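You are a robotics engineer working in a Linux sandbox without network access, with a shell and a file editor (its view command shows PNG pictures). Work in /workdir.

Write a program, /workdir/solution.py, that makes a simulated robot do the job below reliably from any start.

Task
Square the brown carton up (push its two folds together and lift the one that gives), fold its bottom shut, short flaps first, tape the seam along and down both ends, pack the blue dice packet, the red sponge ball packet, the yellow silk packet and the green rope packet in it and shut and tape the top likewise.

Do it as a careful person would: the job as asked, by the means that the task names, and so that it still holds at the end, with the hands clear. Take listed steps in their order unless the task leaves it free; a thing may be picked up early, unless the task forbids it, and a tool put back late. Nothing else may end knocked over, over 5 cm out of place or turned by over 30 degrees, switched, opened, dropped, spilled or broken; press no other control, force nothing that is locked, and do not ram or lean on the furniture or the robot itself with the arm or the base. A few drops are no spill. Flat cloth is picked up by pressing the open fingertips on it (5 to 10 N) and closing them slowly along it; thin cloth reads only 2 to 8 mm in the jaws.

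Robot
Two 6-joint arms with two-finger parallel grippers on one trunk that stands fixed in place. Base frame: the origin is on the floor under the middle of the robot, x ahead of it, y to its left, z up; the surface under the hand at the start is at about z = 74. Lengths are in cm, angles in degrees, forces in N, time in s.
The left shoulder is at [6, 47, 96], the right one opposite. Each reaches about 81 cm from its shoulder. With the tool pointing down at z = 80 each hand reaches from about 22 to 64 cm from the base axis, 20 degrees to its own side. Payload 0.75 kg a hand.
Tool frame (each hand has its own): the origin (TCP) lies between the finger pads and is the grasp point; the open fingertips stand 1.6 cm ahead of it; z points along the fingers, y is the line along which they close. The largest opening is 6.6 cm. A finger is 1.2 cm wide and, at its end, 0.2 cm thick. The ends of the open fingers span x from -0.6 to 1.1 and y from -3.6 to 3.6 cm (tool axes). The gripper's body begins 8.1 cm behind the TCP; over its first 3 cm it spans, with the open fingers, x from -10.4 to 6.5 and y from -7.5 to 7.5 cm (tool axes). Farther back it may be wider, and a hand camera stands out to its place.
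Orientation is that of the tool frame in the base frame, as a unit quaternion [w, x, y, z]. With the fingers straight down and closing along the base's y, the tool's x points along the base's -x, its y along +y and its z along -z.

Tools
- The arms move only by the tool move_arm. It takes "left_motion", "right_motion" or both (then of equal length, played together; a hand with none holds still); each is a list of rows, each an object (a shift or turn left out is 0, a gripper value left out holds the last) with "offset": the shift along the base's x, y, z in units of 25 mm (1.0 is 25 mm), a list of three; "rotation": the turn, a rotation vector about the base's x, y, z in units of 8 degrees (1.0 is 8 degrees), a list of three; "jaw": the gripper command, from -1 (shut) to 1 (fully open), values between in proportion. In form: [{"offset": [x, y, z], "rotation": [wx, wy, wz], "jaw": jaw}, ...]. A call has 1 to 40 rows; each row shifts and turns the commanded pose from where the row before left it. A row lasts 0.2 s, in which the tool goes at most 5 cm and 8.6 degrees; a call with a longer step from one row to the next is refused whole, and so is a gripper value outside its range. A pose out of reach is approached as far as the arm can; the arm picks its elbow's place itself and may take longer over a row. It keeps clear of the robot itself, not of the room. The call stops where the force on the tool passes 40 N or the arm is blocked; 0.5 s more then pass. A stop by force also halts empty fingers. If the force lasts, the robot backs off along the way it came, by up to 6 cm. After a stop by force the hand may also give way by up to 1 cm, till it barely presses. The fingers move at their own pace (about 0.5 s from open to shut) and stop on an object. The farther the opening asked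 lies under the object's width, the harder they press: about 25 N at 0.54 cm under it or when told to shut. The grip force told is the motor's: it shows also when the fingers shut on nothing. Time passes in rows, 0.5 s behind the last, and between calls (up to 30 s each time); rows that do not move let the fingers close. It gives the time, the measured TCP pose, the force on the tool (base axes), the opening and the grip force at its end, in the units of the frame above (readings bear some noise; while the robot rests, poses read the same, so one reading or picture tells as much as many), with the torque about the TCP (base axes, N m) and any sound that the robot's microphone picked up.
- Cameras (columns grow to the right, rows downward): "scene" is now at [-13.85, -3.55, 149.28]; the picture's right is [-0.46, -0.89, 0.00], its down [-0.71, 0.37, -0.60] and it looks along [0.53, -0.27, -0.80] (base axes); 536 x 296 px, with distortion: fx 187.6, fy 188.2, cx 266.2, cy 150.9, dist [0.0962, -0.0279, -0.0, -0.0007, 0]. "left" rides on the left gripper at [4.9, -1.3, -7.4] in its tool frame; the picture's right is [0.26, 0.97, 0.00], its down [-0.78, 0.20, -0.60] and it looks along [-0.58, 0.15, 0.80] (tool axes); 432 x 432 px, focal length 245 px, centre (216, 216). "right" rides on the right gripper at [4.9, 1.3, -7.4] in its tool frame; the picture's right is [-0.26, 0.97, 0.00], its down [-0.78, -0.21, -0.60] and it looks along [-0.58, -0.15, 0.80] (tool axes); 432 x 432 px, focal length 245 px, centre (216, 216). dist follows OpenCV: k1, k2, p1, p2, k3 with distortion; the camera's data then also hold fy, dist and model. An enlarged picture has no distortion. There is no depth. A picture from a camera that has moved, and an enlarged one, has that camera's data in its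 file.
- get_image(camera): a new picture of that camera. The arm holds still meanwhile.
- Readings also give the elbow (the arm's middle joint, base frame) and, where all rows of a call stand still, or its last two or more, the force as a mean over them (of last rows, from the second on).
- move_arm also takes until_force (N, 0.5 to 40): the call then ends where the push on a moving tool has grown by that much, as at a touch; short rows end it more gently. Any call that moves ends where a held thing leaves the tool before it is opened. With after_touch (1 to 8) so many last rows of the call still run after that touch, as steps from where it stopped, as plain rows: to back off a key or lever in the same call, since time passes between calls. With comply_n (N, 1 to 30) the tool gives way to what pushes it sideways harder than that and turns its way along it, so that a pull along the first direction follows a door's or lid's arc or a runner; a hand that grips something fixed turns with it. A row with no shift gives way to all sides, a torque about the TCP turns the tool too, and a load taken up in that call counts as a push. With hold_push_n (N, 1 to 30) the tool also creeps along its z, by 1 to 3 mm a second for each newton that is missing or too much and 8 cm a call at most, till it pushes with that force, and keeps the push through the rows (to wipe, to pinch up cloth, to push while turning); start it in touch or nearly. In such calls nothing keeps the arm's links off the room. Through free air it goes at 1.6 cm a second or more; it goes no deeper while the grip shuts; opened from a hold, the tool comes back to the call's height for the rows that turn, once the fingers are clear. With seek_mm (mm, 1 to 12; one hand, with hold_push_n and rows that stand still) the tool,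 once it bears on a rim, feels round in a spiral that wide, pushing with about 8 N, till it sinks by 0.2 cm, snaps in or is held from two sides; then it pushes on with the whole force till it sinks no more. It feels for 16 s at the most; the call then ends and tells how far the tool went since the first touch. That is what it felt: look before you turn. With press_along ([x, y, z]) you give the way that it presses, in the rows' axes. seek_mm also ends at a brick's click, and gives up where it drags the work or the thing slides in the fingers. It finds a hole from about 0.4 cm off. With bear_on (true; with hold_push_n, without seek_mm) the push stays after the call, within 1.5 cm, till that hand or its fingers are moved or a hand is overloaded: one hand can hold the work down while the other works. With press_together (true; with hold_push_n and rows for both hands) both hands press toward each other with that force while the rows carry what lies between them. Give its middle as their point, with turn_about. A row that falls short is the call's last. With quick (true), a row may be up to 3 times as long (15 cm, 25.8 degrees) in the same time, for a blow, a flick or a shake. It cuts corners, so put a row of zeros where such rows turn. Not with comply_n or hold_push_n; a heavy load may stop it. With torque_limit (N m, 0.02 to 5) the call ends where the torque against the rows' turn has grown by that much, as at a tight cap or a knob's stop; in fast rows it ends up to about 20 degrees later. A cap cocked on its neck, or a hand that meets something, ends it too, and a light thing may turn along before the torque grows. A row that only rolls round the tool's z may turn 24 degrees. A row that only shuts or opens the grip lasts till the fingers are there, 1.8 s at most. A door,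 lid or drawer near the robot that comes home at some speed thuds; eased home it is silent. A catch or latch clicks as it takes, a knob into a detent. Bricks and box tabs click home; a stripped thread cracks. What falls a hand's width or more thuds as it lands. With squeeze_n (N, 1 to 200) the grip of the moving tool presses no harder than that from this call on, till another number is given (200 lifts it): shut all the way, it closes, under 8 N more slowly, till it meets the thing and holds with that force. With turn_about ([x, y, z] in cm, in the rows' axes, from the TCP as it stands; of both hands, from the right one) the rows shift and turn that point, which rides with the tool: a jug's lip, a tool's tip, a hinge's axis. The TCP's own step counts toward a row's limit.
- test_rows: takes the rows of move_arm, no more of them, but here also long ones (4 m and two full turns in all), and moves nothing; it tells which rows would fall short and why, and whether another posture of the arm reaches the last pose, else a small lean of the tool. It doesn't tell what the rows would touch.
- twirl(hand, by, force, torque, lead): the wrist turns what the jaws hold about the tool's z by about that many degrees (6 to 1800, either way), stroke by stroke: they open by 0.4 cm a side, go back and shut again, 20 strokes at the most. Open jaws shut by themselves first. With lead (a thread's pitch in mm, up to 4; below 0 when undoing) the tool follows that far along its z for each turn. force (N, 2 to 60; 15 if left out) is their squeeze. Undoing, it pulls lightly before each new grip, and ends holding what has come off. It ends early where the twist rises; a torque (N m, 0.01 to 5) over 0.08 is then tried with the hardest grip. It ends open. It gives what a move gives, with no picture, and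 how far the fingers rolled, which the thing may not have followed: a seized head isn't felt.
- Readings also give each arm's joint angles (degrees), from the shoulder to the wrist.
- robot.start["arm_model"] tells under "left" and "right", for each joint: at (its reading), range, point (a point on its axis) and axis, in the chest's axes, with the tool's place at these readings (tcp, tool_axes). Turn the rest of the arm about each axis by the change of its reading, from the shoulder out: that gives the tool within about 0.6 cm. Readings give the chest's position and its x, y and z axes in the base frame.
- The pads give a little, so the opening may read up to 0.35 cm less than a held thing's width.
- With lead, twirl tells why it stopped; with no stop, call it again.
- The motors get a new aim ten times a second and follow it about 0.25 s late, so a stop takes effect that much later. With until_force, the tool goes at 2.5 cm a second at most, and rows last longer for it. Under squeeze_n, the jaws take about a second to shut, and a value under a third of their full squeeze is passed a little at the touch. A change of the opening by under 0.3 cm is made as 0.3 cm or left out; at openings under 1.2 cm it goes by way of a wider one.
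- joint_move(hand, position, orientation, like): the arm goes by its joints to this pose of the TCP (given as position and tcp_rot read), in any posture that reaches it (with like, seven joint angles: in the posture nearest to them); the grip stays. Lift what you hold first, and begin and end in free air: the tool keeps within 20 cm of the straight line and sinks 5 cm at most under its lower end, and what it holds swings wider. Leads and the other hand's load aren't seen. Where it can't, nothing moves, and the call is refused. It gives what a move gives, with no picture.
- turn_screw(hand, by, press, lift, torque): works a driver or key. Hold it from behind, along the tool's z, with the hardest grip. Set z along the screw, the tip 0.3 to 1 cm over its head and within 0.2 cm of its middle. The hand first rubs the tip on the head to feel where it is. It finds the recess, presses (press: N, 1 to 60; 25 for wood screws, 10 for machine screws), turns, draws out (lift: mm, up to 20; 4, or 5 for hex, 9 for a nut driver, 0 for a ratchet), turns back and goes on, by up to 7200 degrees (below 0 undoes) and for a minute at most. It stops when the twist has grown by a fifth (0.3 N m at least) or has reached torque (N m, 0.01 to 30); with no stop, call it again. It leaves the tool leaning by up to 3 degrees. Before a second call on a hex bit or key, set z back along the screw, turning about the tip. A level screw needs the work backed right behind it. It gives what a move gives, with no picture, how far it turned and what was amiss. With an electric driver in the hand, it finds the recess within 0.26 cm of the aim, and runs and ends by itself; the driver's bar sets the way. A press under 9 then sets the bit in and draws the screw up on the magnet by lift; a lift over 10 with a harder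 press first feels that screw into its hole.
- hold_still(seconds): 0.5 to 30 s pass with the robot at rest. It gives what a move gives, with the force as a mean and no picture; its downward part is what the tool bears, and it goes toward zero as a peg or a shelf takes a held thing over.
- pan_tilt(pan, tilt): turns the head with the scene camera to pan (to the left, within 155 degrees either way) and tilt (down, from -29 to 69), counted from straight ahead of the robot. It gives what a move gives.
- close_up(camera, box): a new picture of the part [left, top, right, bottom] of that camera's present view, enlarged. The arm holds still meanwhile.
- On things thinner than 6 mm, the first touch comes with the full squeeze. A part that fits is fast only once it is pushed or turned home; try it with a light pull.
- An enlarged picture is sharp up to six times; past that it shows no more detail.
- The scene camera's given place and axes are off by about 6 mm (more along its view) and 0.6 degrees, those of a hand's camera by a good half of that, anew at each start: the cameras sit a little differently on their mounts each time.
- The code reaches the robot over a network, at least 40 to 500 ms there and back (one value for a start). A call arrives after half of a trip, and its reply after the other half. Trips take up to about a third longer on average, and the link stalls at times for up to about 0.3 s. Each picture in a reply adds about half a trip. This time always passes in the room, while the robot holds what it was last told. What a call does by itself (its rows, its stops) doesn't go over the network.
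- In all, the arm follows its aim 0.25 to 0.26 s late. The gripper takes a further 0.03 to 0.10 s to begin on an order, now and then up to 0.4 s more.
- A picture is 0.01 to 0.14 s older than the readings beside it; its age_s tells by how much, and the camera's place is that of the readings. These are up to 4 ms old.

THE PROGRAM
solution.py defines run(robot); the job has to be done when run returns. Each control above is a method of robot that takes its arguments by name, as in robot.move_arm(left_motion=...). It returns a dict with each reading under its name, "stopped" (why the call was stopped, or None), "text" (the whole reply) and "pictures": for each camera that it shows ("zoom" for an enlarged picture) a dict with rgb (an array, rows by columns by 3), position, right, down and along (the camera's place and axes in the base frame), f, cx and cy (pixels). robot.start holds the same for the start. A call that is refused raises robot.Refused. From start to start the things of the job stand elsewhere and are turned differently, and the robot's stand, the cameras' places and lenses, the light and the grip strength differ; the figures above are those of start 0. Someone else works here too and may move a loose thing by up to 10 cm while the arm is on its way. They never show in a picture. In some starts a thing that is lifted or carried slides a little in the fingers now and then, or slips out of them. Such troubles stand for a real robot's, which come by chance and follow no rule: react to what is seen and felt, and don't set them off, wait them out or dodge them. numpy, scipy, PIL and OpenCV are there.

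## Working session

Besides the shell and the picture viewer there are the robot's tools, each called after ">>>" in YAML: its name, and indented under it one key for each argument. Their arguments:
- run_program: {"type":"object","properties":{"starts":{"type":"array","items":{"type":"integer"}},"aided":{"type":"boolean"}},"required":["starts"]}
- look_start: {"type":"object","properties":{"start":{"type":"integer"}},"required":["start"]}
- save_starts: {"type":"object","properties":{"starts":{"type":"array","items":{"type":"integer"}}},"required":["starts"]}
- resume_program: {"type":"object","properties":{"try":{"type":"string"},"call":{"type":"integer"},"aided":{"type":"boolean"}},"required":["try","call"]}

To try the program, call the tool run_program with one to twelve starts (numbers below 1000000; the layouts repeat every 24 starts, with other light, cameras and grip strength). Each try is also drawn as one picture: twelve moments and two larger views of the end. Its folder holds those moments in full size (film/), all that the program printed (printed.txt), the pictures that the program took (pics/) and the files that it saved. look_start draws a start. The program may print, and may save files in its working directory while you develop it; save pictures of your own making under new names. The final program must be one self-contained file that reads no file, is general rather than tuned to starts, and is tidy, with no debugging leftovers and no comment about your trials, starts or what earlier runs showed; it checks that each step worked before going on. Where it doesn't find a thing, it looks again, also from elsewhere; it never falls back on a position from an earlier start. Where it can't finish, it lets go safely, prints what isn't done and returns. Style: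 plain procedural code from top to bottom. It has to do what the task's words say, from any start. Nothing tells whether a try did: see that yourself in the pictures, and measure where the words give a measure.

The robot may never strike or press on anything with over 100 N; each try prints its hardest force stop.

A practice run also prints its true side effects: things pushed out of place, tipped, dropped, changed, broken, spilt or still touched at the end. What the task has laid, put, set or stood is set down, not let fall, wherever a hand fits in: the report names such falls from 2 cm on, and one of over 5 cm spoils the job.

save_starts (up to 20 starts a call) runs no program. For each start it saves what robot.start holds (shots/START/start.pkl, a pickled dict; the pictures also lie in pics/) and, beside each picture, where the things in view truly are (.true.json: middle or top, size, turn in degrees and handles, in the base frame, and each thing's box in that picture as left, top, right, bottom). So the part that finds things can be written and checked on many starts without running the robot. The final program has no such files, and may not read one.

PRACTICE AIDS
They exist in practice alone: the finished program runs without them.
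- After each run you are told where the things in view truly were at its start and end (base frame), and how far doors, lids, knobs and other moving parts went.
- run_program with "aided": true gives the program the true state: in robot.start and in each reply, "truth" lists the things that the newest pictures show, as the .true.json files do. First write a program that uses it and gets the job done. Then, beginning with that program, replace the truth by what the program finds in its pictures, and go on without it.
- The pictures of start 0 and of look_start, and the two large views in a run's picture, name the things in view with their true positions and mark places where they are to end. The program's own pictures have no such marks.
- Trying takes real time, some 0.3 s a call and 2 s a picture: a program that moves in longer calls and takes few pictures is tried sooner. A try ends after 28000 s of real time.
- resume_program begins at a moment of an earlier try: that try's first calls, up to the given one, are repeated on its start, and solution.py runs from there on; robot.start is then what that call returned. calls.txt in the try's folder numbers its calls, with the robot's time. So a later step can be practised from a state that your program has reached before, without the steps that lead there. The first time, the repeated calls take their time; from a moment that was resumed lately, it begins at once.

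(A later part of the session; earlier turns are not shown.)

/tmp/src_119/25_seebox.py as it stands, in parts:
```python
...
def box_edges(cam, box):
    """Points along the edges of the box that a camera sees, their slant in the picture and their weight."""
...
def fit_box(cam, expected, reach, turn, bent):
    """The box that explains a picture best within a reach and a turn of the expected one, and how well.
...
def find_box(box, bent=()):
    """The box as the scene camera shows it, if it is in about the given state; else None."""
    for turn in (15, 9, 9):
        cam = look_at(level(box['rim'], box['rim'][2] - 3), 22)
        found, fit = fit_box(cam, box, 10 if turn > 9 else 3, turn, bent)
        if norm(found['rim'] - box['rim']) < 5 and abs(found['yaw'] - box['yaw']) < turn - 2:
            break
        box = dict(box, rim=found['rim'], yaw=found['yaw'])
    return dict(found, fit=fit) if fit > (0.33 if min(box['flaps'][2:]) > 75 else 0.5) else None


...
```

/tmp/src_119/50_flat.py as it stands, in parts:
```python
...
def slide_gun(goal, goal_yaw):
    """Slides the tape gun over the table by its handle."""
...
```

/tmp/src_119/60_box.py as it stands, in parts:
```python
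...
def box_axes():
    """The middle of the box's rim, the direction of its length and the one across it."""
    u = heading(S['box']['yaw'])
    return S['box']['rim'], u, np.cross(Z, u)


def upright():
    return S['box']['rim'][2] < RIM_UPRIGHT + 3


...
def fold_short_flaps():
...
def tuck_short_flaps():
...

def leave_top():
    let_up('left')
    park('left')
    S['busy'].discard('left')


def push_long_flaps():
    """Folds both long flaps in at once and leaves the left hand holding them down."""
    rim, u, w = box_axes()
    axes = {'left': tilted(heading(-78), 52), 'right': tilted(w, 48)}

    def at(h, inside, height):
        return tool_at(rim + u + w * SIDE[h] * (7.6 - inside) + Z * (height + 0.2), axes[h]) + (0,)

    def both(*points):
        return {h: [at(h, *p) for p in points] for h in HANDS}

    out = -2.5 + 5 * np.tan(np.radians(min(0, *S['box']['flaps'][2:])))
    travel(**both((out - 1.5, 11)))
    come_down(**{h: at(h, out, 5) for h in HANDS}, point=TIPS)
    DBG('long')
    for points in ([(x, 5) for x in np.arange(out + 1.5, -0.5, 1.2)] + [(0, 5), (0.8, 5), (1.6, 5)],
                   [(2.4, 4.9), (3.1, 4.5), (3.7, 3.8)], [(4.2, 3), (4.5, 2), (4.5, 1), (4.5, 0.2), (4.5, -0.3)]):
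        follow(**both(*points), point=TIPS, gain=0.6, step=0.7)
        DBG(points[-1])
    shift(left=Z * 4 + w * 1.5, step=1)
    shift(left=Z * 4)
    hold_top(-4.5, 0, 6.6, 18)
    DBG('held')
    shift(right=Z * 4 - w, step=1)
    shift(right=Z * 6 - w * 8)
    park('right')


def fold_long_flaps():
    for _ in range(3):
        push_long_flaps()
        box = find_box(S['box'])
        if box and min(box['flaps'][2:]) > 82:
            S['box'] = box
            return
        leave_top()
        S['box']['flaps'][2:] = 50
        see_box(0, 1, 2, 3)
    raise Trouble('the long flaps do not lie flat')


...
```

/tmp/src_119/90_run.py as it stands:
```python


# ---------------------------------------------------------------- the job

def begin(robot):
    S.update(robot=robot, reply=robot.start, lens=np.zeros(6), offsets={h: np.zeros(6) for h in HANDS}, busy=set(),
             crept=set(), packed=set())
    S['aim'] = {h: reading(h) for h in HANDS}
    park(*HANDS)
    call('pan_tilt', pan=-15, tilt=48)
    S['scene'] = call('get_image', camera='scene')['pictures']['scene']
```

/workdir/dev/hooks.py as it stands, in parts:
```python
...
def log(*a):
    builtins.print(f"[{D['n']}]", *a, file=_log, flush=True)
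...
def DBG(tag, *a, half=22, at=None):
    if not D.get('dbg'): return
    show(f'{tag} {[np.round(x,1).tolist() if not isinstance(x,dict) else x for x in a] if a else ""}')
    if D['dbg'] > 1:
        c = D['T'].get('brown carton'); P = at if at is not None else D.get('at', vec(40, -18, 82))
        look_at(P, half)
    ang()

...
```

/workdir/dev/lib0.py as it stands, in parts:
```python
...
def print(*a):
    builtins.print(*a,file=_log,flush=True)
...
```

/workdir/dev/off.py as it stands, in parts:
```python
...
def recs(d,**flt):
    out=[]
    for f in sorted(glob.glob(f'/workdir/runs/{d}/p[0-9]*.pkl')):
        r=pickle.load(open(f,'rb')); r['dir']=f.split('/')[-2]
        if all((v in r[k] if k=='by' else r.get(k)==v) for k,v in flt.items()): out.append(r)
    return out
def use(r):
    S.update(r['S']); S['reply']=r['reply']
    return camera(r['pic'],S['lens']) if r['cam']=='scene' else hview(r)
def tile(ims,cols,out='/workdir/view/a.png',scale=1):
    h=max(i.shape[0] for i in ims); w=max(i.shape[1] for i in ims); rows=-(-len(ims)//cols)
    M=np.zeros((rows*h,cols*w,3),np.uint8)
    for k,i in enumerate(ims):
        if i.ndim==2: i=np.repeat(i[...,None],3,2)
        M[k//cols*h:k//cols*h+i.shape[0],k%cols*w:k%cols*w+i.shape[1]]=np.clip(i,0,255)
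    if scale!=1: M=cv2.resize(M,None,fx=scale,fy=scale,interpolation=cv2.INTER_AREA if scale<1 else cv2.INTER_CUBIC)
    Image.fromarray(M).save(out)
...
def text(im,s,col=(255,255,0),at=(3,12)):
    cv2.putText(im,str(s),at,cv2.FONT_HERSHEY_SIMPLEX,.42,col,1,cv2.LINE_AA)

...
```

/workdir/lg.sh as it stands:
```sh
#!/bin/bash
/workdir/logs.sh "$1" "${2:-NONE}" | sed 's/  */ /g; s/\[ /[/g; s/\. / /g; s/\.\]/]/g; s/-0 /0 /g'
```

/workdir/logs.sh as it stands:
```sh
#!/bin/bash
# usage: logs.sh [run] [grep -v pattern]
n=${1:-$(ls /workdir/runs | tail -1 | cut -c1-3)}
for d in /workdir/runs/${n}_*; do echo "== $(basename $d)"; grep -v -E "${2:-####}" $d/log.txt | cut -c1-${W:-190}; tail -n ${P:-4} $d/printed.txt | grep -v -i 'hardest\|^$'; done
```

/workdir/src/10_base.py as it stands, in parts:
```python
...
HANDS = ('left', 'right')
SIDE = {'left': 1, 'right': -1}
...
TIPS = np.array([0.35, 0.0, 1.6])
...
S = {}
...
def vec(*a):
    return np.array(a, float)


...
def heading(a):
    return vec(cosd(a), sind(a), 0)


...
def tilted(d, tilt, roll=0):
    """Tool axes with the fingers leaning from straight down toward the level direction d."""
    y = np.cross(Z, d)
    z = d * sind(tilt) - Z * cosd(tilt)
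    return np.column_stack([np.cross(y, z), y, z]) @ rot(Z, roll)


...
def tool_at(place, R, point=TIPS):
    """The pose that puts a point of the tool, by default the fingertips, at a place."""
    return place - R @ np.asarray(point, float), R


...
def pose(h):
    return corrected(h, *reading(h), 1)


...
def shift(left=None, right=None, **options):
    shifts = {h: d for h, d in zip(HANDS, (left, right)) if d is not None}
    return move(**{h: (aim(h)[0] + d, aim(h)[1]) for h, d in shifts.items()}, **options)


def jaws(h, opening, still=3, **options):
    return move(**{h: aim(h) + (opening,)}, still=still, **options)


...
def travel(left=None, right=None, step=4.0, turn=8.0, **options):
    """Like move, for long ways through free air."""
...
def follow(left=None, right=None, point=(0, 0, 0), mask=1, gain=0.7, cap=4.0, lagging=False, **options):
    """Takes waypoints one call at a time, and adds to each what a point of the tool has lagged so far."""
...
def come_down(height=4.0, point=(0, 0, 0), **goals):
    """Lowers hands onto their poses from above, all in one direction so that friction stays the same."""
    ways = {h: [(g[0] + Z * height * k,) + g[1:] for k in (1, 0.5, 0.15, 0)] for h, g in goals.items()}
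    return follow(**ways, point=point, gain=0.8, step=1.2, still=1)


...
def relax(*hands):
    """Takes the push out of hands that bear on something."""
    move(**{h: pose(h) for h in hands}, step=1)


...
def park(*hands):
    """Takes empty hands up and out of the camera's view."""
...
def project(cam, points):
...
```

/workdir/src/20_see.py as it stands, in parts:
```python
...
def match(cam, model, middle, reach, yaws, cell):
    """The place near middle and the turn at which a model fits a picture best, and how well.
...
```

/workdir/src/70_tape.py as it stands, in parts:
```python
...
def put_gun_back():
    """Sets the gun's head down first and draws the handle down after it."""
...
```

View /workdir/runs/123_start7/film.png

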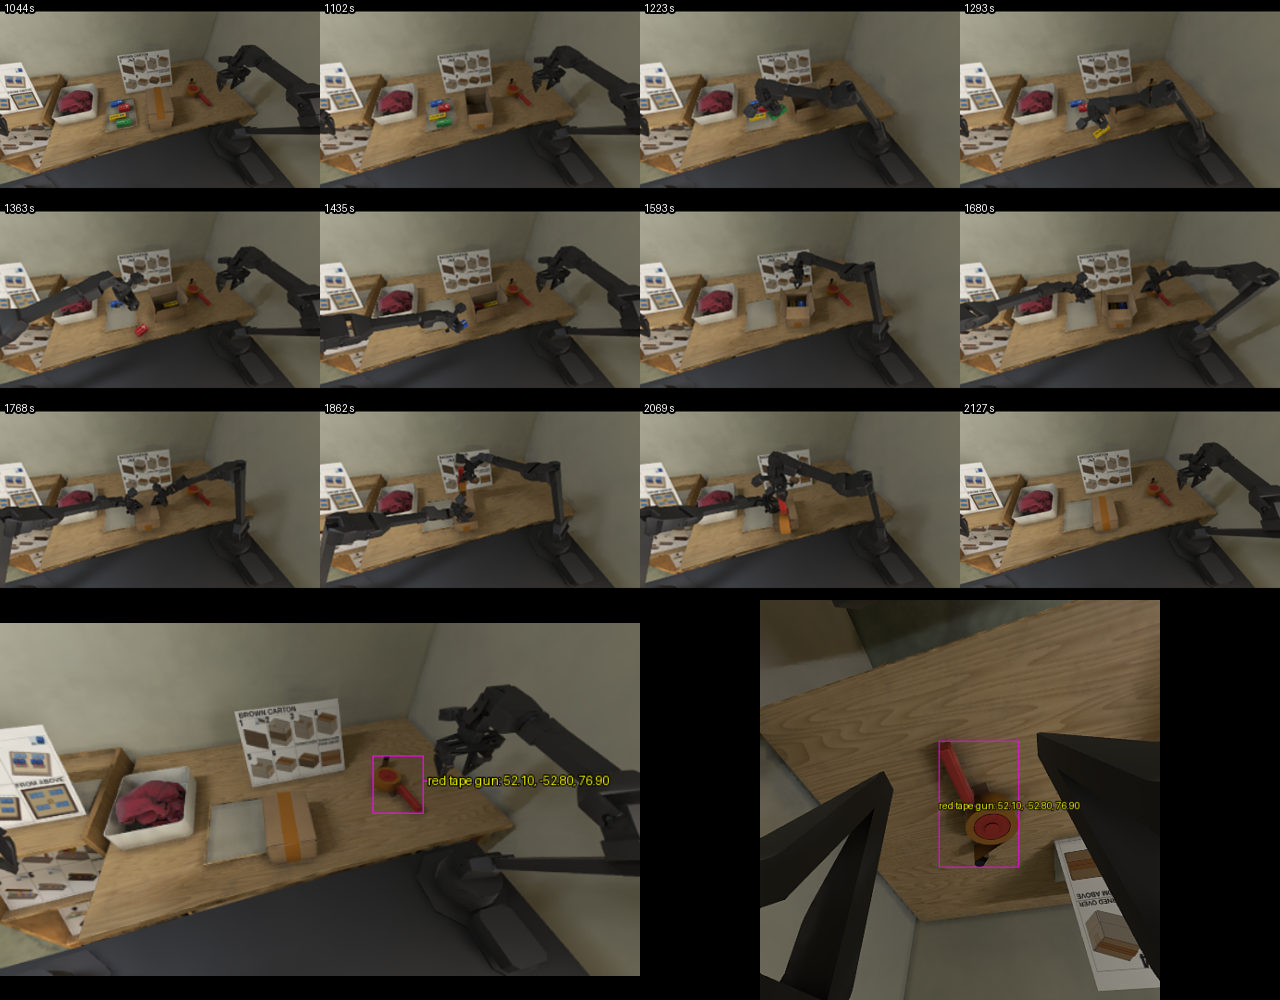

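```bash
cd /workdir && python3 - <<'E'
p='src/60_box.py'; s=open(p).read()
old=s[s.index("def push_long_flaps():"):s.index("    shift(left=Z * 4 + w * 1.5, step=1)")]
new='''def push_long_flaps():
    """Folds both long flaps in and leaves the left hand holding them down.

    The empty box would tip, so its flaps are pushed at once. The packed one would slide, so one hand stays it.
    """
    rim, u, w = box_axes()
    axes = {'left': tilted(heading(-78), 52), 'right': tilted(w, 48)}

    def at(h, inside, height):
        return tool_at(rim + u + w * SIDE[h] * (7.6 - inside) + Z * (height + 0.2), axes[h]) + (0,)

    def lead(hands, *points):
        follow(**{h: [at(h, *p) for p in points] for h in hands}, point=TIPS, gain=0.6, step=0.7)
        DBG(points[-1])

    out = -2.5 + 5 * np.tan(np.radians(min(0, *S['box']['flaps'][2:])))
    fold = [(x, 5) for x in np.arange(out + 1.5, -0.5, 1.2)] + [
        (0, 5), (0.8, 5), (1.6, 5), (2.4, 4.9), (3.1, 4.5), (3.7, 3.8), (4.2, 3), (4.5, 2), (4.5, 1), (4.5, 0.2), (4.5, -0.3)]
    travel(**{h: at(h, out - 1.5, 11) for h in HANDS})
    come_down(**{h: at(h, out, 5) for h in HANDS}, point=TIPS)
    if upright():
        lead(['left'], (out, 2), (-2.5, -0.3), (-1.3, -0.8), (-0.6, -0.8))
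        lead(['right'], *fold)
        lead(['left'], (-2.5, -0.3), (out, 2), (out, 5), (out, 5), *fold)
    else:
        lead(HANDS, *fold)
'''
s=s.replace(old,new); open(p,'w').write(s)
p='src/90_run.py'; s=open(p).read()
s+='''

def shut_flaps():
    fold_short_flaps()
    tuck_short_flaps()
    fold_long_flaps()


def let_go():
    """Lays down what the hands hold and takes them clear."""
    if 'right' in S['busy']:
        shift(right=Z * (108 - pose('right')[0][2]), step=1.5)
        put_gun_back()
    relax(*HANDS)
    for h in HANDS:
        jaws(h, 6.6, squeeze_n=200)
    park(*HANDS)


def run(robot):
    steps = [('finding the things', (calibrate, survey, make_room)),
             ('squaring the carton up', (square_up, stand_up)),
             ('folding its bottom shut', (shut_flaps,)),
             ('taping its bottom', (tape_seam,)),
             ('packing it', (turn_over, spread_long_flaps, pack)),
             ('folding its top shut', (shut_flaps,)),
             ('taping its top', (tape_seam,))]
    begin(robot)
    try:
        while steps:
            for action in steps[0][1]:
                action()
            steps.pop(0)
    except (Trouble, robot.Refused) as trouble:
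        print(f'Stopped, as {trouble}. Not done:', ', '.join(what for what, _ in steps))
        with suppress(Trouble, robot.Refused):
            let_go()
    try:
        if 'gun home' in S:
            slide_gun(*S['gun home'])
    except (Trouble, robot.Refused) as trouble:
        print(f'The tape gun is not back at its place, as {trouble}.')
'''
open(p,'w').write(s)
E
cat src/30_calibrate.py | sed -n 1,200p; ./go.sh tape2 "dict(long2=1)"
```

```text
# ---------------------------------------------------------------- calibration

# The last 4 cm of an open finger in tool axes: four corners at its end and four farther up.
FINGER = np.vstack([block((-0.14, 0.85), (3.28, 3.47), (1.6,)), block((-1.63, 1.63), (3.71, 5.25), (-2.4,))])
FINGERS = np.vstack([FINGER, FINGER * vec(1, -1, 1)])

# Postures that show the fingers to the scene camera: x, y, z, heading, tilt and roll.
POSTURES = {
    'left': [(36, 20, 90, -90, 20, 0), (42, 20, 90, -60, 55, 90), (48, 20, 90, -120, 55, 180),
             (48, 20, 86, -120, 20, 0), (30, 20, 90, -90, 40, -90), (30, -10, 90, -120, 55, -90),
             (30, -10, 90, -90, 55, 0), (42, -10, 90, -90, 55, 0)],
    'right': [(30, -45, 90, 150, 20, 180), (42, -45, 90, 60, 55, 135), (30, -45, 90, 90, 20, 0),
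              (30, -15, 90, 150, 20, 45), (30, -5, 90, 90, 55, 90), (30, -5, 86, 90, 40, 0),
              (48, -15, 86, 120, 20, 0), (48, -5, 90, 90, 55, -45)]}

# The usual size of six joint offsets for each arm, and of the camera's shift and turn.
USUAL_ERRORS = np.r_[[1.3, 0.9, 0.9, 3, 1.7, 2.5] * 2, [0.45] * 3, [0.4] * 3]


def sight(h):
    """A close picture of an open hand, with the readings that go with it."""
    p, R = reading(h)
    q = inverse(h, p, R)
    cam = look_at(p + R[:, 2], 10)
    light = cv2.GaussianBlur(cam['rgb'].max(2) + 12.0, (0, 0), 0.8)
    return {'hand': h, 'joints': q, 'rest': p - forward(h, q)[0], 'cam': cam, 'light': light}


def seen_at(view, errors, points):
    """Where points of the tool would show in a sight, given all the errors."""
    first = 6 * HANDS.index(view['hand'])
    p, R = forward(view['hand'], view['joints'] + errors[first:first + 6])
    return project(camera(view['cam'], errors[12:]), p + view['rest'] + points @ R.T)


def finger_outline(view, errors):
    """Points of the tool along the outline of its fingertips, and the outward direction at each."""
    points, normals = [], []
    for finger in np.split(FINGERS, 2):
        uv = seen_at(view, errors, finger)
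        hull = cv2.convexHull(uv.astype(np.float32), returnPoints=False).ravel()
        for a, b in zip(hull, np.roll(hull, -1)):
            d = uv[b] - uv[a]
            if min(a, b) < 4 and norm(d) > 2:
                out = unit([d[1], -d[0]])
                n = max(2, int(norm(d) / 3))
                points += [finger[a] + (finger[b] - finger[a]) * (k + 0.5) / n for k in range(n)]
                normals += [out * np.sign(out @ (uv[a] - uv.mean(0)))] * n
    return np.array(points), np.array(normals)


def fingers_roughly(view, errors, reach):
    """Slides the outline over the picture till it is dark inside and light outside."""
    points, normals = finger_outline(view, errors)
    steps = np.arange(-reach, reach + 1, 2.0)
    shifts = np.stack(np.meshgrid(steps, steps), -1).reshape(-1, 1, 2)
    uv = seen_at(view, errors, points) + shifts
    contrast = np.log(sample(view['light'], uv + 2.5 * normals) / sample(view['light'], uv - 2 * normals))
    shift = shifts[np.clip(contrast, -0.3, 0.4).mean(1).argmax(), 0]
    points = np.array([points.mean(0)] * 2)
    return points, np.eye(2), seen_at(view, errors, points) + shift


def fingers_exactly(view, errors, reach):
    """The step from dark to light that lies next to each point of the outline."""
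    points, normals = finger_outline(view, errors)
    uv = seen_at(view, errors, points)
    k = np.arange(-reach, reach + 0.1, 0.25)[:, None, None]
    rise = sample(view['light'], uv + (k + 1) * normals) - sample(view['light'], uv + (k - 1) * normals)
    rise *= np.exp(-(k[..., 0] / reach) ** 2 / 2) / sample(view['light'], uv - 3 * normals)
    best = rise.argmax(0)
    clear = (rise.max(0) > 0.15) & (best > 0) & (best < len(k) - 1)
    return points[clear], normals[clear], (uv + k[best, 0] * normals)[clear]


def fit_errors(views):
    """The joint offsets and camera error that explain the sights, and the usual miss in pixels."""
    errors = np.zeros(18)
    for measure, reach in ((fingers_roughly, 50), (fingers_roughly, 16), (fingers_exactly, 5),
                           (fingers_exactly, 3), (fingers_exactly, 2.5)):
        found = [measure(view, errors, reach) for view in views]

        def misses(x):
            return np.concatenate([((seen_at(view, x, points) - uv) * normals).sum(1)
                                   for view, (points, normals, uv) in zip(views, found)])

        def cost(x):
            e = misses(x)
            return np.r_[0.3 * e / (1 + (e / 2) ** 2) ** 0.25, x / USUAL_ERRORS]

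        errors = least_squares(cost, errors, loss='soft_l1', max_nfev=25).x
    return errors, np.median(np.abs(misses(errors)))


def calibrate():
    """Finds how far the arms' readings and the scene camera are off, from pictures of the fingers."""
    views = []
    for moved in (vec(0, 0, 0), vec(3, -3, 2)):
        for h in HANDS:
            for x, y, z, a, tilt, roll in POSTURES[h]:
                place, R = vec(x, y, z) + moved, tilted(heading(a), tilt, roll)
                travel(**{h: (place + Z * 4, R, 6.6)})
                move(**{h: (place, R)}, still=2)
                views.append(sight(h))
            park(h)
        errors, miss = fit_errors(views)
        if miss < 0.6:
            break
    S.update(offsets={'left': errors[:6], 'right': errors[6:12]}, lens=errors[12:])
built
```

>>> resume_program:
  try: "123_start7"
  call: 1016
  aided: true

```text
start 7: the program ran to its end; ended at 1751 s after 58 calls; force stops 0; side effects: post carton front top is still touched; post carton back top is still touched; picture: runs/124_start7/film.png
truly, at the start (base frame, cm): brown carton middle [43.0, -17.0, 74.2], turned -90.0 degrees; blue dice packet middle [58.5, 12.1, 76.0], turned 92.0 degrees; brown carton inside top [38.5, -17.0, 81.8], turned -90.0 degrees; red sponge ball packet middle [51.8, 6.7, 76.5], turned 87.0 degrees; yellow silk packet middle [45.3, 11.9, 75.8], turned 91.0 degrees; green rope packet middle [39.0, 8.1, 76.3], turned 86.0 degrees; stock tray middle [48.9, 9.8, 74.6], turned 89.0 degrees; brown carton front bottom flap middle [34.1, -17.0, 74.2], turned to 0.0 degrees (shut 90.0, open 0.0); brown carton left bottom flap middle [34.5, -13.5, 74.8], turned to 0.0 degrees (shut 90.0, open 0.0); brown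 carton back bottom flap middle [34.1, -32.0, 75.1], turned to 0.0 degrees (shut 90.0, open 0.0); brown carton left wall middle [43.0, -13.5, 74.8], turned to 2.0 degrees (shut 90.0, open 0.0); brown carton back wall middle [43.0, -32.0, 75.1], turned to 178.0 degrees (shut 90.0, open 0.0); brown carton left top flap middle [51.5, -13.5, 74.8], turned to 0.0 degrees (shut 90.0, open 0.0); brown carton front top flap middle [51.9, -17.0, 74.2], turned to 0.0 degrees (shut 90.0, open 0.0); brown carton back top flap middle [51.9, -32.0, 75.1], turned to 0.0 degrees (shut 90.0, open 0.0)
truly, at the end (base frame, cm): brown carton middle [39.5, -21.9, 79.2], turned 165.0 degrees; brown carton right top flap middle [34.2, -12.6, 83.9], turned to 90.0 degrees (shut 90.0, open 0.0); brown carton front top flap middle [40.4, -18.2, 84.3], turned to 90.3 degrees (shut 90.0, open 0.0); brown carton back top flap middle [42.3, -10.7, 84.6], turned to 85.9 degrees (shut 90.0, open 0.0); brown carton right wall middle [30.5, -11.6, 79.3], turned to 89.4 degrees (shut 90.0, open 0.0); brown carton left top flap middle [48.5, -16.4, 83.9], turned to 90.0 degrees (shut 90.0, open 0.0); brown carton back wall middle [43.2, -7.0, 79.3], turned to 90.6 degrees (shut 90.0, open 0.0); stock tray middle [48.9, 9.8, 74.6], turned 89.0 degrees; red tape gun middle [51.7, -52.1, 76.9], turned 8.0 degrees; carton leaflet middle [79.0, -17.0, 87.3], turned -90.0 degrees
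truly, parts that move: brown carton front bottom flap turns from 90 (shut) to 0 (open) degrees: 0 at the start, 0 to 89.7 on the way, 89.7 at the end; brown carton left bottom flap turns from 90 (shut) to 0 (open) degrees: 0 at the start, 0 to 89.8 on the way, 89.7 at the end; brown carton back bottom flap turns from 90 (shut) to 0 (open) degrees: 0 at the start, 0 to 90.2 on the way, 89.7 at the end; brown carton left wall turns from 90 (shut) to 0 (open) degrees: 2 at the start, 2 to 91.5 on the way, 89.4 at the end; brown carton back wall turns from 90 (shut) to 0 (open) degrees: 178 at the start, 88.5 to 178 on the way, 90.6 at the end; brown carton left top flap turns from 90 (shut) to 0 (open) degrees: 0 at the start, -0.2 to 146.5 on the way, 90 at the end; brown carton front top flap turns from 90 (shut) to 0 (open) degrees: 0 at the start, -26.2 to 90.3 on the way, 90.3 at the end; brown carton back top flap turns from 90 (shut) to 0 (open) degrees: 0 at the start, -26.4 to 90.3 on the way, 85.9 at the end
```

```bash
cd /workdir && ./lg.sh "" "^\[[0-9]*\] *A " | cut -c1-190
```

```text
== 124_start7
[1016] 123_start7 long2 0.09
[1025] (-0.6, -0.8) t=1688.1 | l p[42.4 -7.3 84.8] e[-0.2 0.7 -1.1] a1.6 F[-9.4 13.1 4 ] g0.0 | r p[38.3 -29.5 90.7] e[0 0.1 -0.3] a0.7 F[1.5 -1.3 2.7] g0.0
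[1039] (4.5, -0.3) t=1703.0 | l p[43.6 -6.7 84.6] e[1 1.3 -1.2] a2.0 F[-1.8 7.1 1.5] g0.0 | r p[39.7 -20.2 85.7] e[0.5 0.5 0.7] a1.6 F[0.4 1.1 14.1] g0.0
[1057] (4.5, -0.3) t=1724.6 | l p[40.1 -13.3 85.5] e[0.1 -0.2 0.5] a0.3 F[1 -2.3 5.9] g0.0 | r p[39.7 -20.2 85.7] e[0.5 0.5 0.7] a1.8 F[-0.8 0.6 13.9] g0.0
[1069] held t=1743.1 | l p[35.4 -15.6 85.5] e[-0.2 -1.3 -0.1] a4.0 F[-3 6.5 21.7] g6.55 | r p[39.7 -20.2 85.7] e[0.5 0.5 0.7] a1.7 F[-0.8 -0.4 13.4] g0.0
[1074] box [40.8 -14.3 84.3] -14 fit 0.34 err [-0.5 0.2] 1 skew 1/-1 [90 90 90 88] [90 90 86 90]
[1074] #### ck tape2 t=1751.0
```

```bash
cd /workdir && cat > dev/bx.py <<'E'
exec(open('/workdir/dev/off.py').read())
def draw(cam,box,col=(0,255,0)):
    im=cam['rgb'].copy(); P,_,w=box_edges(cam,box)
    for uv in project(cam,P): cv2.circle(im,(int(round(uv[0])),int(round(uv[1]))),1,col,-1)
    return im
if __name__=='__main__':
  ims=[]
  for a in sys.argv[1:]:
    d,n=a.split(':'); r=[r for r in recs(d+'*') if r['n']==int(n)][0]; cam=use(r)
    b=S['box']
    for e,bent in ((b,()),(dict(b,flaps=vec(90,90,50,50)),(2,3))):
        f,fit=fit_box(cam,e,10,15,bent); im=draw(cam,f); text(im,f"{a} {fit:.2f} {f['flaps'].round()}"); ims.append(im)
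  tile(ims,2)
E
python3 dev/bx.py 123:1052 124:1074 123:1094
```

```text
(no output)
```

View /workdir/view/a.png

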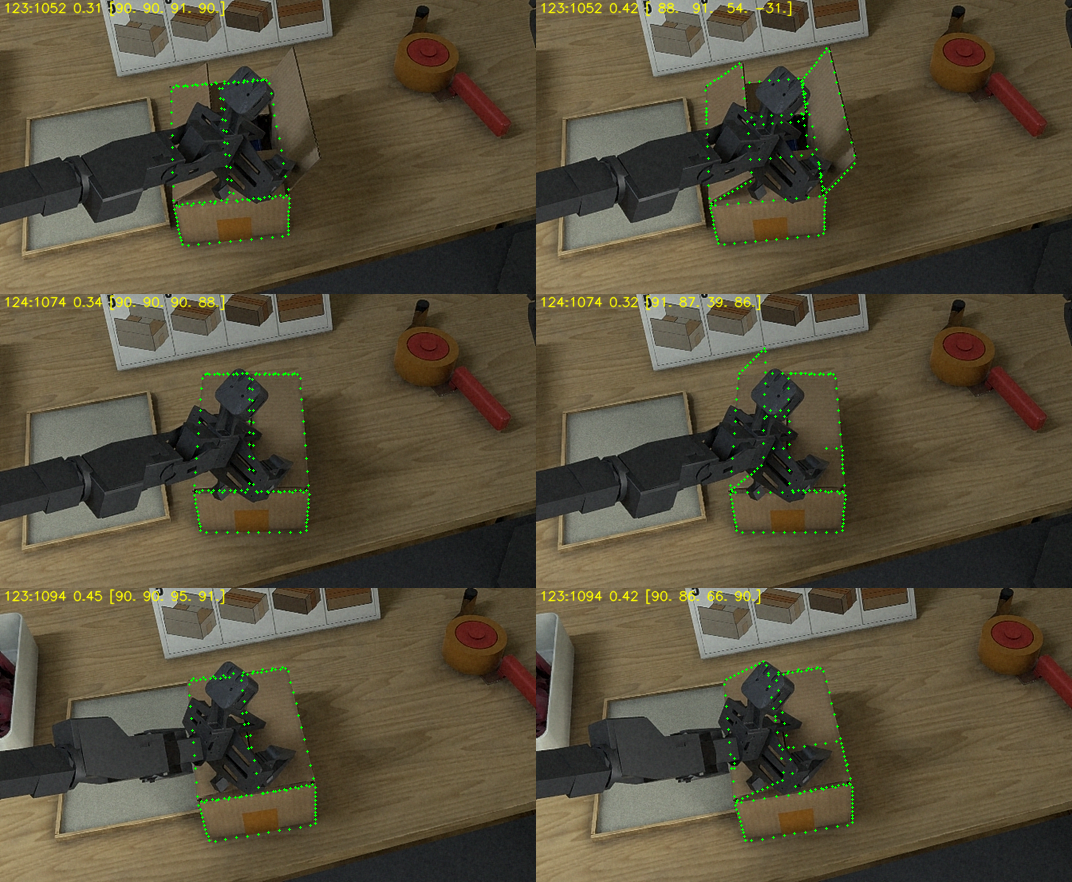

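```bash
cd /workdir && python3 - <<'E'
p='src/60_box.py'; s=open(p).read()
old=s[s.index("        box = find_box(S['box'])\n        if box and min(box['flaps'][2:]) > 82:"):s.index("        leave_top()\n        S['box']['flaps'][2:] = 50")]
new='''        shut, ajar = find_box(S['box']), find_box(dict(S['box'], flaps=vec(90, 90, 50, 50)), (2, 3))
        box = ajar if not shut or ajar and ajar['fit'] > shut['fit'] + 0.05 else shut
        if box and min(box['flaps'][2:]) > 80:
            S['box'] = box
            return
'''
s=s.replace(old,new); open(p,'w').write(s)
p='src/25_seebox.py'; s=open(p).read()
s=s.replace("    return dict(found, fit=fit) if fit > (0.33 if min(box['flaps'][2:]) > 75 else 0.5) else None","    least = 0.22 if S['busy'] else 0.33 if min(box['flaps'][2:]) > 75 else 0.5\n    return dict(found, fit=fit) if fit > least else None")
open(p,'w').write(s)
E
cat > dev/sm.py <<'E'
import sys,re,glob,os
# compact summary of the anomalies in runs
pat=sys.argv[1] if len(sys.argv)>1 else sorted(glob.glob('/workdir/runs/*'))[-1].split('/')[-1][:3]
for d in sorted(glob.glob(f'/workdir/runs/{pat}*'),key=lambda d:(d.split('/')[-1][:3],int(d.split('start')[-1]))):
    if not os.path.exists(d+'/log.txt'): print(d,'no log'); continue
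    out=[]; stage=''; count={}
    def flush():
        many={k:v for k,v in count.items() if v>{'flat':2,'push_folds':1,'box':{'square':1,'stand':1,'short':2,'tuck':2,'long':2,'tape':4,'flip':1,'flare':1,'pack':2,'short2':2,'tuck2':2,'long2':2,'tape2':4}.get(stage,1),'sees':16,'wall':2,'gun':3}.get(k,99)}
        if many: out.append(f'{stage}: {many}')
        count.clear()
    for l in open(d+'/log.txt'):
        l=re.sub(' +',' ',l.strip()).replace('[ ','['); m=re.match(r'\[(\d+)\] (.*)',l)
        if not m: continue
        n,t=m.groups(); k=t.split()[0] if t.split() else ''
        if t.startswith('#### ck'): flush(); stage=t.split()[2]; last=n; continue
        if ' sees ' in t: k='sees'
        if t.startswith('gun near'): k='gun near'
        count[k]=count.get(k,0)+1
        bad=k in('STOP','TROUBLE','MOVED','!!') or 'NOT FOUND' in t or 'gun moved' in t or 'TILT' in t or ('heard' in t and 'snap' not in t and not (stage=='flip' and 'thud' in t)) or (k=='push_folds' and 'None' in t)
        e=re.search(r'short by ([\d.]+) cm and ([\d.]+)',t)
        if e and (float(e[1])>2.5 or float(e[2])>5): bad=True
        e=re.search(r'err \[(\S+) (\S+) ?\] (-?\d+)',t)
        if e and (max(abs(float(e[1])),abs(float(e[2])))>1.6 or abs(int(e[3]))>5): bad=True
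        if k=='is_taped': count.setdefault('T',0); out.append(f"{stage} {t[9:].replace(' ','').replace('True','T').replace('False','F')}") if (t.endswith('False') and (not t.startswith('is_taped (-1') or count.get('wall',0)>1)) else None
        if k=='cal' and float(t.split()[-1])>0.4: bad=True
        if bad: out.append(f'{stage} [{n}] {t[:135]}')
    flush()
    ends=re.findall(r'\[(\d+)\] #### ck (\w+)',open(d+'/log.txt').read())
    print('==',d.split('/')[-1],' '.join(f'{b}:{a}' for a,b in ends if len(sys.argv)>2 or b in('square','stand','short','long','tape','flip','pack','short2','long2','tape2','end')))
    seen=set()
    for o in out:
        key=re.sub(r'[-\d.]+','',o)
        if key in seen and 'box' not in o: continue
        seen.add(key); print('  ',o)
    pr=open(d+'/printed.txt').read().strip() if os.path.exists(d+'/printed.txt') else ''
    if 'Traceback' in pr or 'Stopped' in pr: print('   PRINTED',pr[-400:])
E
python3 dev/sm.py 123; ./go.sh end "{}"
```

```text
== 123_start7 short2:928 long2:1016 tape2:1094 end:1274
   : {'box': 2}
   long2 [1054] MOVED blue dice packet [46.9 -14.9 76.2] [47.1, -13.1, 76.1] hand 17 ['let_up', 'shift', 'move', 'call']
   long2 [1054] MOVED yellow silk packet [46.7 -8. 75.9] [46.1, -6.2, 76.0] hand 18 ['let_up', 'shift', 'move', 'call']
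   long2: {'box': 5}
built
```

>>> run_program:
  starts: [0,1,2,3]
  aided: true

```text
start 0: the program ran to its end; ended at 1724 s after 968 calls; force stops 0; side effects: post carton back top is still touched; post carton front top is still touched; picture: runs/125_start0/film.png
truly, at the start (base frame, cm): brown carton middle [41.4, -26.1, 74.2], turned -71.0 degrees; blue dice packet middle [30.9, 4.9, 76.0], turned -96.0 degrees; brown carton inside top [37.2, -27.6, 81.8], turned -71.0 degrees; red sponge ball packet middle [38.2, 9.2, 76.5], turned -101.0 degrees; yellow silk packet middle [43.9, 3.2, 75.8], turned -97.0 degrees; green rope packet middle [50.7, 6.2, 76.3], turned -102.0 degrees; stock tray middle [40.7, 5.8, 74.6], turned -99.0 degrees; brown carton left bottom flap middle [32.3, -25.5, 74.8], turned to 0.0 degrees (shut 90.0, open 0.0); brown carton front bottom flap middle [33.0, -29.0, 74.2], turned to 0.0 degrees (shut 90.0, open 0.0); brown carton left wall middle [40.3, -22.8, 74.8], turned to 2.0 degrees (shut 90.0, open 0.0); brown carton back bottom flap middle [37.9, -43.2, 75.1], turned to 0.0 degrees (shut 90.0, open 0.0); brown carton back wall middle [46.3, -40.3, 75.1], turned to 178.0 degrees (shut 90.0, open 0.0); brown carton left top flap middle [48.3, -20.0, 74.8], turned to 0.0 degrees (shut 90.0, open 0.0); brown carton front top flap middle [49.8, -23.2, 74.2], turned to 0.0 degrees (shut 90.0, open 0.0); brown carton back top flap middle [54.7, -37.4, 75.1], turned to 0.0 degrees (shut 90.0, open 0.0); red tape gun middle [48.2, -57.3, 76.9], turned 7.0 degrees
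truly, at the end (base frame, cm): brown carton middle [39.1, -22.1, 79.2], turned 168.0 degrees; brown carton inside top [40.6, -14.6, 74.8], turned 168.0 degrees; green rope packet middle [34.1, -16.8, 76.4], turned 166.0 degrees; brown carton right top flap middle [33.2, -12.9, 83.9], turned to 90.0 degrees (shut 90.0, open 0.0); brown carton front top flap middle [39.8, -18.3, 84.3], turned to 90.3 degrees (shut 90.0, open 0.0); brown carton back top flap middle [41.1, -10.7, 84.4], turned to 88.7 degrees (shut 90.0, open 0.0); brown carton right wall middle [29.5, -12.2, 79.2], turned to 88.6 degrees (shut 90.0, open 0.0); brown carton left top flap middle [47.6, -16.1, 83.9], turned to 90.0 degrees (shut 90.0, open 0.0); brown carton back wall middle [41.8, -7.0, 79.2], turned to 91.4 degrees (shut 90.0, open 0.0); brown carton back bottom flap middle [41.1, -10.7, 74.2], turned to 90.0 degrees (shut 90.0, open 0.0); stock tray middle [40.7, 5.8, 74.6], turned -99.0 degrees; red tape gun middle [42.4, -48.8, 76.9], turned -1.0 degrees; carton leaflet middle [80.2, -17.5, 87.3], turned -86.0 degrees
truly, parts that move: brown carton left bottom flap turns from 90 (shut) to 0 (open) degrees: 0 at the start, 0 to 169.5 on the way, 89.7 at the end; brown carton front bottom flap turns from 90 (shut) to 0 (open) degrees: 0 at the start, -1.9 to 90.9 on the way, 90 at the end; brown carton left wall turns from 90 (shut) to 0 (open) degrees: 2 at the start, 2 to 135 on the way, 88.6 at the end; brown carton back bottom flap turns from 90 (shut) to 0 (open) degrees: 0 at the start, -2 to 90.7 on the way, 90 at the end; brown carton back wall turns from 90 (shut) to 0 (open) degrees: 178 at the start, 45 to 178 on the way, 91.4 at the end; brown carton left top flap turns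 from 90 (shut) to 0 (open) degrees: 0 at the start, 0 to 146.5 on the way, 90 at the end; brown carton front top flap turns from 90 (shut) to 0 (open) degrees: 0 at the start, -59.4 to 90.3 on the way, 90.3 at the end; brown carton back top flap turns from 90 (shut) to 0 (open) degrees: 0 at the start, -53.8 to 90.3 on the way, 88.7 at the end

start 1: the program ran to its end; ended at 764 s after 385 calls; force stops 0; side effects: post carton back bottom is still touched; picture: runs/125_start1/film.png
truly, at the start (base frame, cm): brown carton middle [43.5, -13.8, 74.2], turned -91.0 degrees; blue dice packet middle [52.5, 6.3, 76.0], turned 4.0 degrees; brown carton inside top [39.0, -13.7, 81.8], turned -91.0 degrees; red sponge ball packet middle [46.9, 12.8, 76.5], turned -1.0 degrees; yellow silk packet middle [51.9, 19.4, 75.8], turned 3.0 degrees; green rope packet middle [47.8, 25.6, 76.3], turned -2.0 degrees; brown carton front bottom flap middle [34.6, -13.6, 74.2], turned to 0.0 degrees (shut 90.0, open 0.0); brown carton left bottom flap middle [35.1, -10.1, 74.8], turned to 0.0 degrees (shut 90.0, open 0.0); brown carton left wall middle [43.6, -10.3, 74.8], turned to 2.0 degrees (shut 90.0, open 0.0); brown carton back bottom flap middle [34.4, -28.6, 75.1], turned to 0.0 degrees (shut 90.0, open 0.0); brown carton back wall middle [43.3, -28.8, 75.1], turned to 178.0 degrees (shut 90.0, open 0.0); brown carton front top flap middle [52.4, -13.9, 74.2], turned to 0.0 degrees (shut 90.0, open 0.0); brown carton left top flap middle [52.1, -10.4, 74.8], turned to 0.0 degrees (shut 90.0, open 0.0); brown carton back top flap middle [52.2, -28.9, 75.1], turned to 0.0 degrees (shut 90.0, open 0.0); stock tray middle [49.9, 15.8, 74.6], turned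 1.0 degrees; red tape gun middle [54.1, -47.1, 76.9], turned 3.0 degrees
truly, at the end (base frame, cm): brown carton middle [41.3, -23.5, 86.6], turned -2.0 degrees; blue dice packet middle [52.5, 6.3, 76.0], turned 4.0 degrees; brown carton inside top [41.6, -15.8, 91.1], turned -2.0 degrees; red sponge ball packet middle [46.9, 12.8, 76.5], turned -1.0 degrees; yellow silk packet middle [51.9, 19.4, 75.8], turned 3.0 degrees; green rope packet middle [47.8, 25.6, 76.3], turned -2.0 degrees; brown carton back bottom flap middle [41.8, -12.0, 91.7], turned to 90.6 degrees (shut 90.0, open 0.0); brown carton front bottom flap middle [41.4, -19.7, 91.7], turned to 90.4 degrees (shut 90.0, open 0.0); brown carton back wall middle [41.9, -8.2, 86.6], turned to 90.4 degrees (shut 90.0, open 0.0); brown carton left bottom flap middle [34.2, -15.6, 91.0], turned to 94.0 degrees (shut 90.0, open 0.0); brown carton left wall middle [30.4, -15.4, 86.6], turned to 89.6 degrees (shut 90.0, open 0.0); brown carton back top flap middle [41.9, -8.3, 77.8], turned to 1.5 degrees (shut 90.0, open 0.0); brown carton front top flap middle [41.3, -23.5, 77.8], turned to 0.4 degrees (shut 90.0, open 0.0); brown carton left top flap middle [30.4, -15.4, 78.1], turned to 0.0 degrees (shut 90.0, open 0.0); red tape gun middle [43.9, -32.3, 76.7], turned -16.0 degrees; stock tray middle [49.9, 15.8, 74.6], turned 1.0 degrees
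truly, parts that move: brown carton front bottom flap turns from 90 (shut) to 0 (open) degrees: 0 at the start, -2.8 to 90.7 on the way, 90.4 at the end; brown carton left bottom flap turns from 90 (shut) to 0 (open) degrees: 0 at the start, 0 to 171.7 on the way, 94 at the end; brown carton left wall turns from 90 (shut) to 0 (open) degrees: 2 at the start, 2 to 135 on the way, 89.6 at the end; brown carton back bottom flap turns from 90 (shut) to 0 (open) degrees: 0 at the start, -3.3 to 90.6 on the way, 90.6 at the end; brown carton back wall turns from 90 (shut) to 0 (open) degrees: 178 at the start, 45 to 178 on the way, 90.4 at the end; brown carton front top flap turns from 90 (shut) to 0 (open) degrees: 0 at the start, -10 to 3.1 on the way, 0.4 at the end; brown carton left top flap turns from 90 (shut) to 0 (open) degrees: 0 at the start, 0 to 0 on the way, 0 at the end; brown carton back top flap turns from 90 (shut) to 0 (open) degrees: 0 at the start, -0.6 to 14.7 on the way, 1.5 at the end

start 2: the program ran to its end; ended at 795 s after 395 calls; force stops 0; side effects: none; picture: runs/125_start2/film.png
truly, at the start (base frame, cm): brown carton middle [48.9, -1.5, 74.2], turned -88.0 degrees; blue dice packet middle [40.9, 21.2, 76.0], turned -82.0 degrees; brown carton inside top [44.5, -1.7, 81.8], turned -88.0 degrees; red sponge ball packet middle [46.9, 27.3, 76.5], turned -87.0 degrees; yellow silk packet middle [53.9, 22.9, 75.8], turned -83.0 degrees; green rope packet middle [59.7, 27.4, 76.3], turned -88.0 degrees; stock tray middle [50.1, 24.5, 74.6], turned -85.0 degrees; brown carton left bottom flap middle [40.3, 1.7, 74.8], turned to 0.0 degrees (shut 90.0, open 0.0); brown carton front bottom flap middle [40.1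, -1.9, 74.2], turned to 0.0 degrees (shut 90.0, open 0.0); brown carton back bottom flap middle [40.7, -16.8, 75.1], turned to 0.0 degrees (shut 90.0, open 0.0); brown carton left wall middle [48.8, 2.0, 74.8], turned to 2.0 degrees (shut 90.0, open 0.0); brown carton back wall middle [49.6, -16.5, 75.1], turned to 178.0 degrees (shut 90.0, open 0.0); brown carton left top flap middle [57.3, 2.4, 74.8], turned to 0.0 degrees (shut 90.0, open 0.0); brown carton front top flap middle [57.8, -1.1, 74.2], turned to 0.0 degrees (shut 90.0, open 0.0); brown carton back top flap middle [58.5, -16.1, 75.1], turned to 0.0 degrees (shut 90.0, open 0.0); red t-shirt middle [69.4, 52.6, 79.0], its own corners (two of the hem, then the upper outer ends) [[65.1, 42.8, 74.6], [66.9, 46.0, 74.5], [73.4, 43.0, 77.4], [71.9, 43.0, 74.8]], the middle of its top edge [71.6, 58.4, 82.3], 12% lying open
truly, at the end (base frame, cm): brown carton middle [43.4, -3.1, 74.2], turned -79.0 degrees; blue dice packet middle [40.9, 21.2, 76.0], turned -82.0 degrees; brown carton inside top [39.0, -3.9, 81.8], turned -79.0 degrees; red sponge ball packet middle [46.9, 27.3, 76.5], turned -87.0 degrees; yellow silk packet middle [53.9, 22.9, 75.8], turned -83.0 degrees; green rope packet middle [59.7, 27.4, 76.3], turned -88.0 degrees; brown carton right bottom flap middle [38.5, -22.9, 74.4], turned to -0.0 degrees (shut 90.0, open 0.0); red tape gun middle [55.7, -42.8, 76.9], turned 21.0 degrees; brown carton back bottom flap middle [37.5, -19.5, 75.1], turned to 0.4 degrees (shut 90.0, open 0.0)
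truly, parts that move: brown carton left bottom flap turns from 90 (shut) to 0 (open) degrees: 0 at the start, -0.5 to 0 on the way, -0.1 at the end; brown carton front bottom flap turns from 90 (shut) to 0 (open) degrees: 0 at the start, 0 to 0.8 on the way, 0.4 at the end; brown carton back bottom flap turns from 90 (shut) to 0 (open) degrees: 0 at the start, 0 to 0.4 on the way, 0.4 at the end; brown carton left wall turns from 90 (shut) to 0 (open) degrees: 2 at the start, 2 to 4.6 on the way, 2 at the end; brown carton back wall turns from 90 (shut) to 0 (open) degrees: 178 at the start, 175.4 to 178 on the way, 178 at the end; brown carton left top flap turns from 90 (shut) to 0 (open) degrees: 0 at the start, 0 to 0.3 on the way, 0.2 at the end; brown carton front top flap turns from 90 (shut) to 0 (open) degrees: 0 at the start, 0 to 0.4 on the way, 0.1 at the end; brown carton back top flap turns from 90 (shut) to 0 (open) degrees: 0 at the start, 0 to 0.6 on the way, 0.5 at the end

start 3: the program ran to its end; ended at 2097 s after 1239 calls; force stops 0; side effects: none; picture: runs/125_start3/film.png
truly, at the start (base frame, cm): blue dice packet middle [56.9, 20.3, 76.0], turned 105.0 degrees; brown carton inside top [38.8, -12.0, 81.8], turned -89.0 degrees; red sponge ball packet middle [51.8, 13.5, 76.5], turned 100.0 degrees; yellow silk packet middle [44.3, 17.0, 75.8], turned 104.0 degrees; green rope packet middle [39.1, 11.8, 76.3], turned 99.0 degrees; brown carton front bottom flap middle [34.3, -12.0, 74.2], turned to 0.0 degrees (shut 90.0, open 0.0); brown carton back bottom flap middle [34.5, -27.0, 75.1], turned to 0.0 degrees (shut 90.0, open 0.0); brown carton left bottom flap middle [34.7, -8.5, 74.8], turned to 0.0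 degrees (shut 90.0, open 0.0); brown carton back wall middle [43.4, -26.9, 75.1], turned to 178.0 degrees (shut 90.0, open 0.0); brown carton left wall middle [43.2, -8.4, 74.8], turned to 2.0 degrees (shut 90.0, open 0.0); brown carton front top flap middle [52.1, -11.8, 74.2], turned to 0.0 degrees (shut 90.0, open 0.0); brown carton back top flap middle [52.3, -26.8, 75.1], turned to 0.0 degrees (shut 90.0, open 0.0); brown carton left top flap middle [51.7, -8.3, 74.8], turned to 0.0 degrees (shut 90.0, open 0.0); red tape gun middle [51.4, -48.3, 76.9], turned 29.0 degrees; stock tray middle [48.2, 15.8, 74.6], turned 102.0 degrees; carton leaflet middle [80.4, -12.4, 87.3], turned -91.0 degrees
truly, at the end (base frame, cm): brown carton middle [28.4, -34.3, 79.2], turned 163.0 degrees; blue dice packet middle [33.7, -31.8, 76.1], turned 159.0 degrees; brown carton inside top [30.7, -26.9, 74.9], turned 163.0 degrees; red sponge ball packet middle [26.0, -21.7, 76.7], turned -22.0 degrees; yellow silk packet middle [35.3, -25.0, 76.0], turned 158.0 degrees; green rope packet middle [23.9, -28.2, 76.5], turned -21.0 degrees; brown carton front top flap middle [28.0, -35.7, 87.8], turned to -22.0 degrees (shut 90.0, open 0.0); brown carton left top flap middle [37.6, -29.2, 84.3], turned to 84.8 degrees (shut 90.0, open 0.0); brown carton right top flap middle [23.5, -24.7, 84.6], turned to 80.7 degrees (shut 90.0, open 0.0); brown carton left wall middle [41.3, -30.2, 79.3], turned to 88.9 degrees (shut 90.0, open 0.0); brown carton front bottom flap middle [29.6, -30.6, 74.2], turned to 89.4 degrees (shut 90.0, open 0.0); brown carton right wall middle [19.9, -23.6, 79.3], turned to 88.9 degrees (shut 90.0, open 0.0); brown carton left bottom flap middle [37.6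, -29.1, 74.6], turned to 89.7 degrees (shut 90.0, open 0.0); brown carton back top flap middle [33.7, -16.3, 86.1], turned to -65.2 degrees (shut 90.0, open 0.0); brown carton right bottom flap middle [23.6, -24.6, 74.6], turned to 89.7 degrees (shut 90.0, open 0.0); red tape gun middle [53.0, -46.6, 76.9], turned 27.0 degrees
truly, parts that move: brown carton front bottom flap turns from 90 (shut) to 0 (open) degrees: 0 at the start, -1.9 to 90.8 on the way, 89.4 at the end; brown carton back bottom flap turns from 90 (shut) to 0 (open) degrees: 0 at the start, -11.2 to 90.8 on the way, 89.4 at the end; brown carton left bottom flap turns from 90 (shut) to 0 (open) degrees: 0 at the start, 0 to 165.3 on the way, 89.7 at the end; brown carton back wall turns from 90 (shut) to 0 (open) degrees: 178 at the start, 45 to 178 on the way, 91.1 at the end; brown carton left wall turns from 90 (shut) to 0 (open) degrees: 2 at the start, 2 to 135 on the way, 88.9 at the end; brown carton front top flap turns from 90 (shut) to 0 (open) degrees: 0 at the start, -57.8 to 90.3 on the way, -22 at the end; brown carton back top flap turns from 90 (shut) to 0 (open) degrees: 0 at the start, -117.4 to 13.7 on the way, -65.2 at the end; brown carton left top flap turns from 90 (shut) to 0 (open) degrees: 0 at the start, -0.1 to 146.6 on the way, 84.8 at the end
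```

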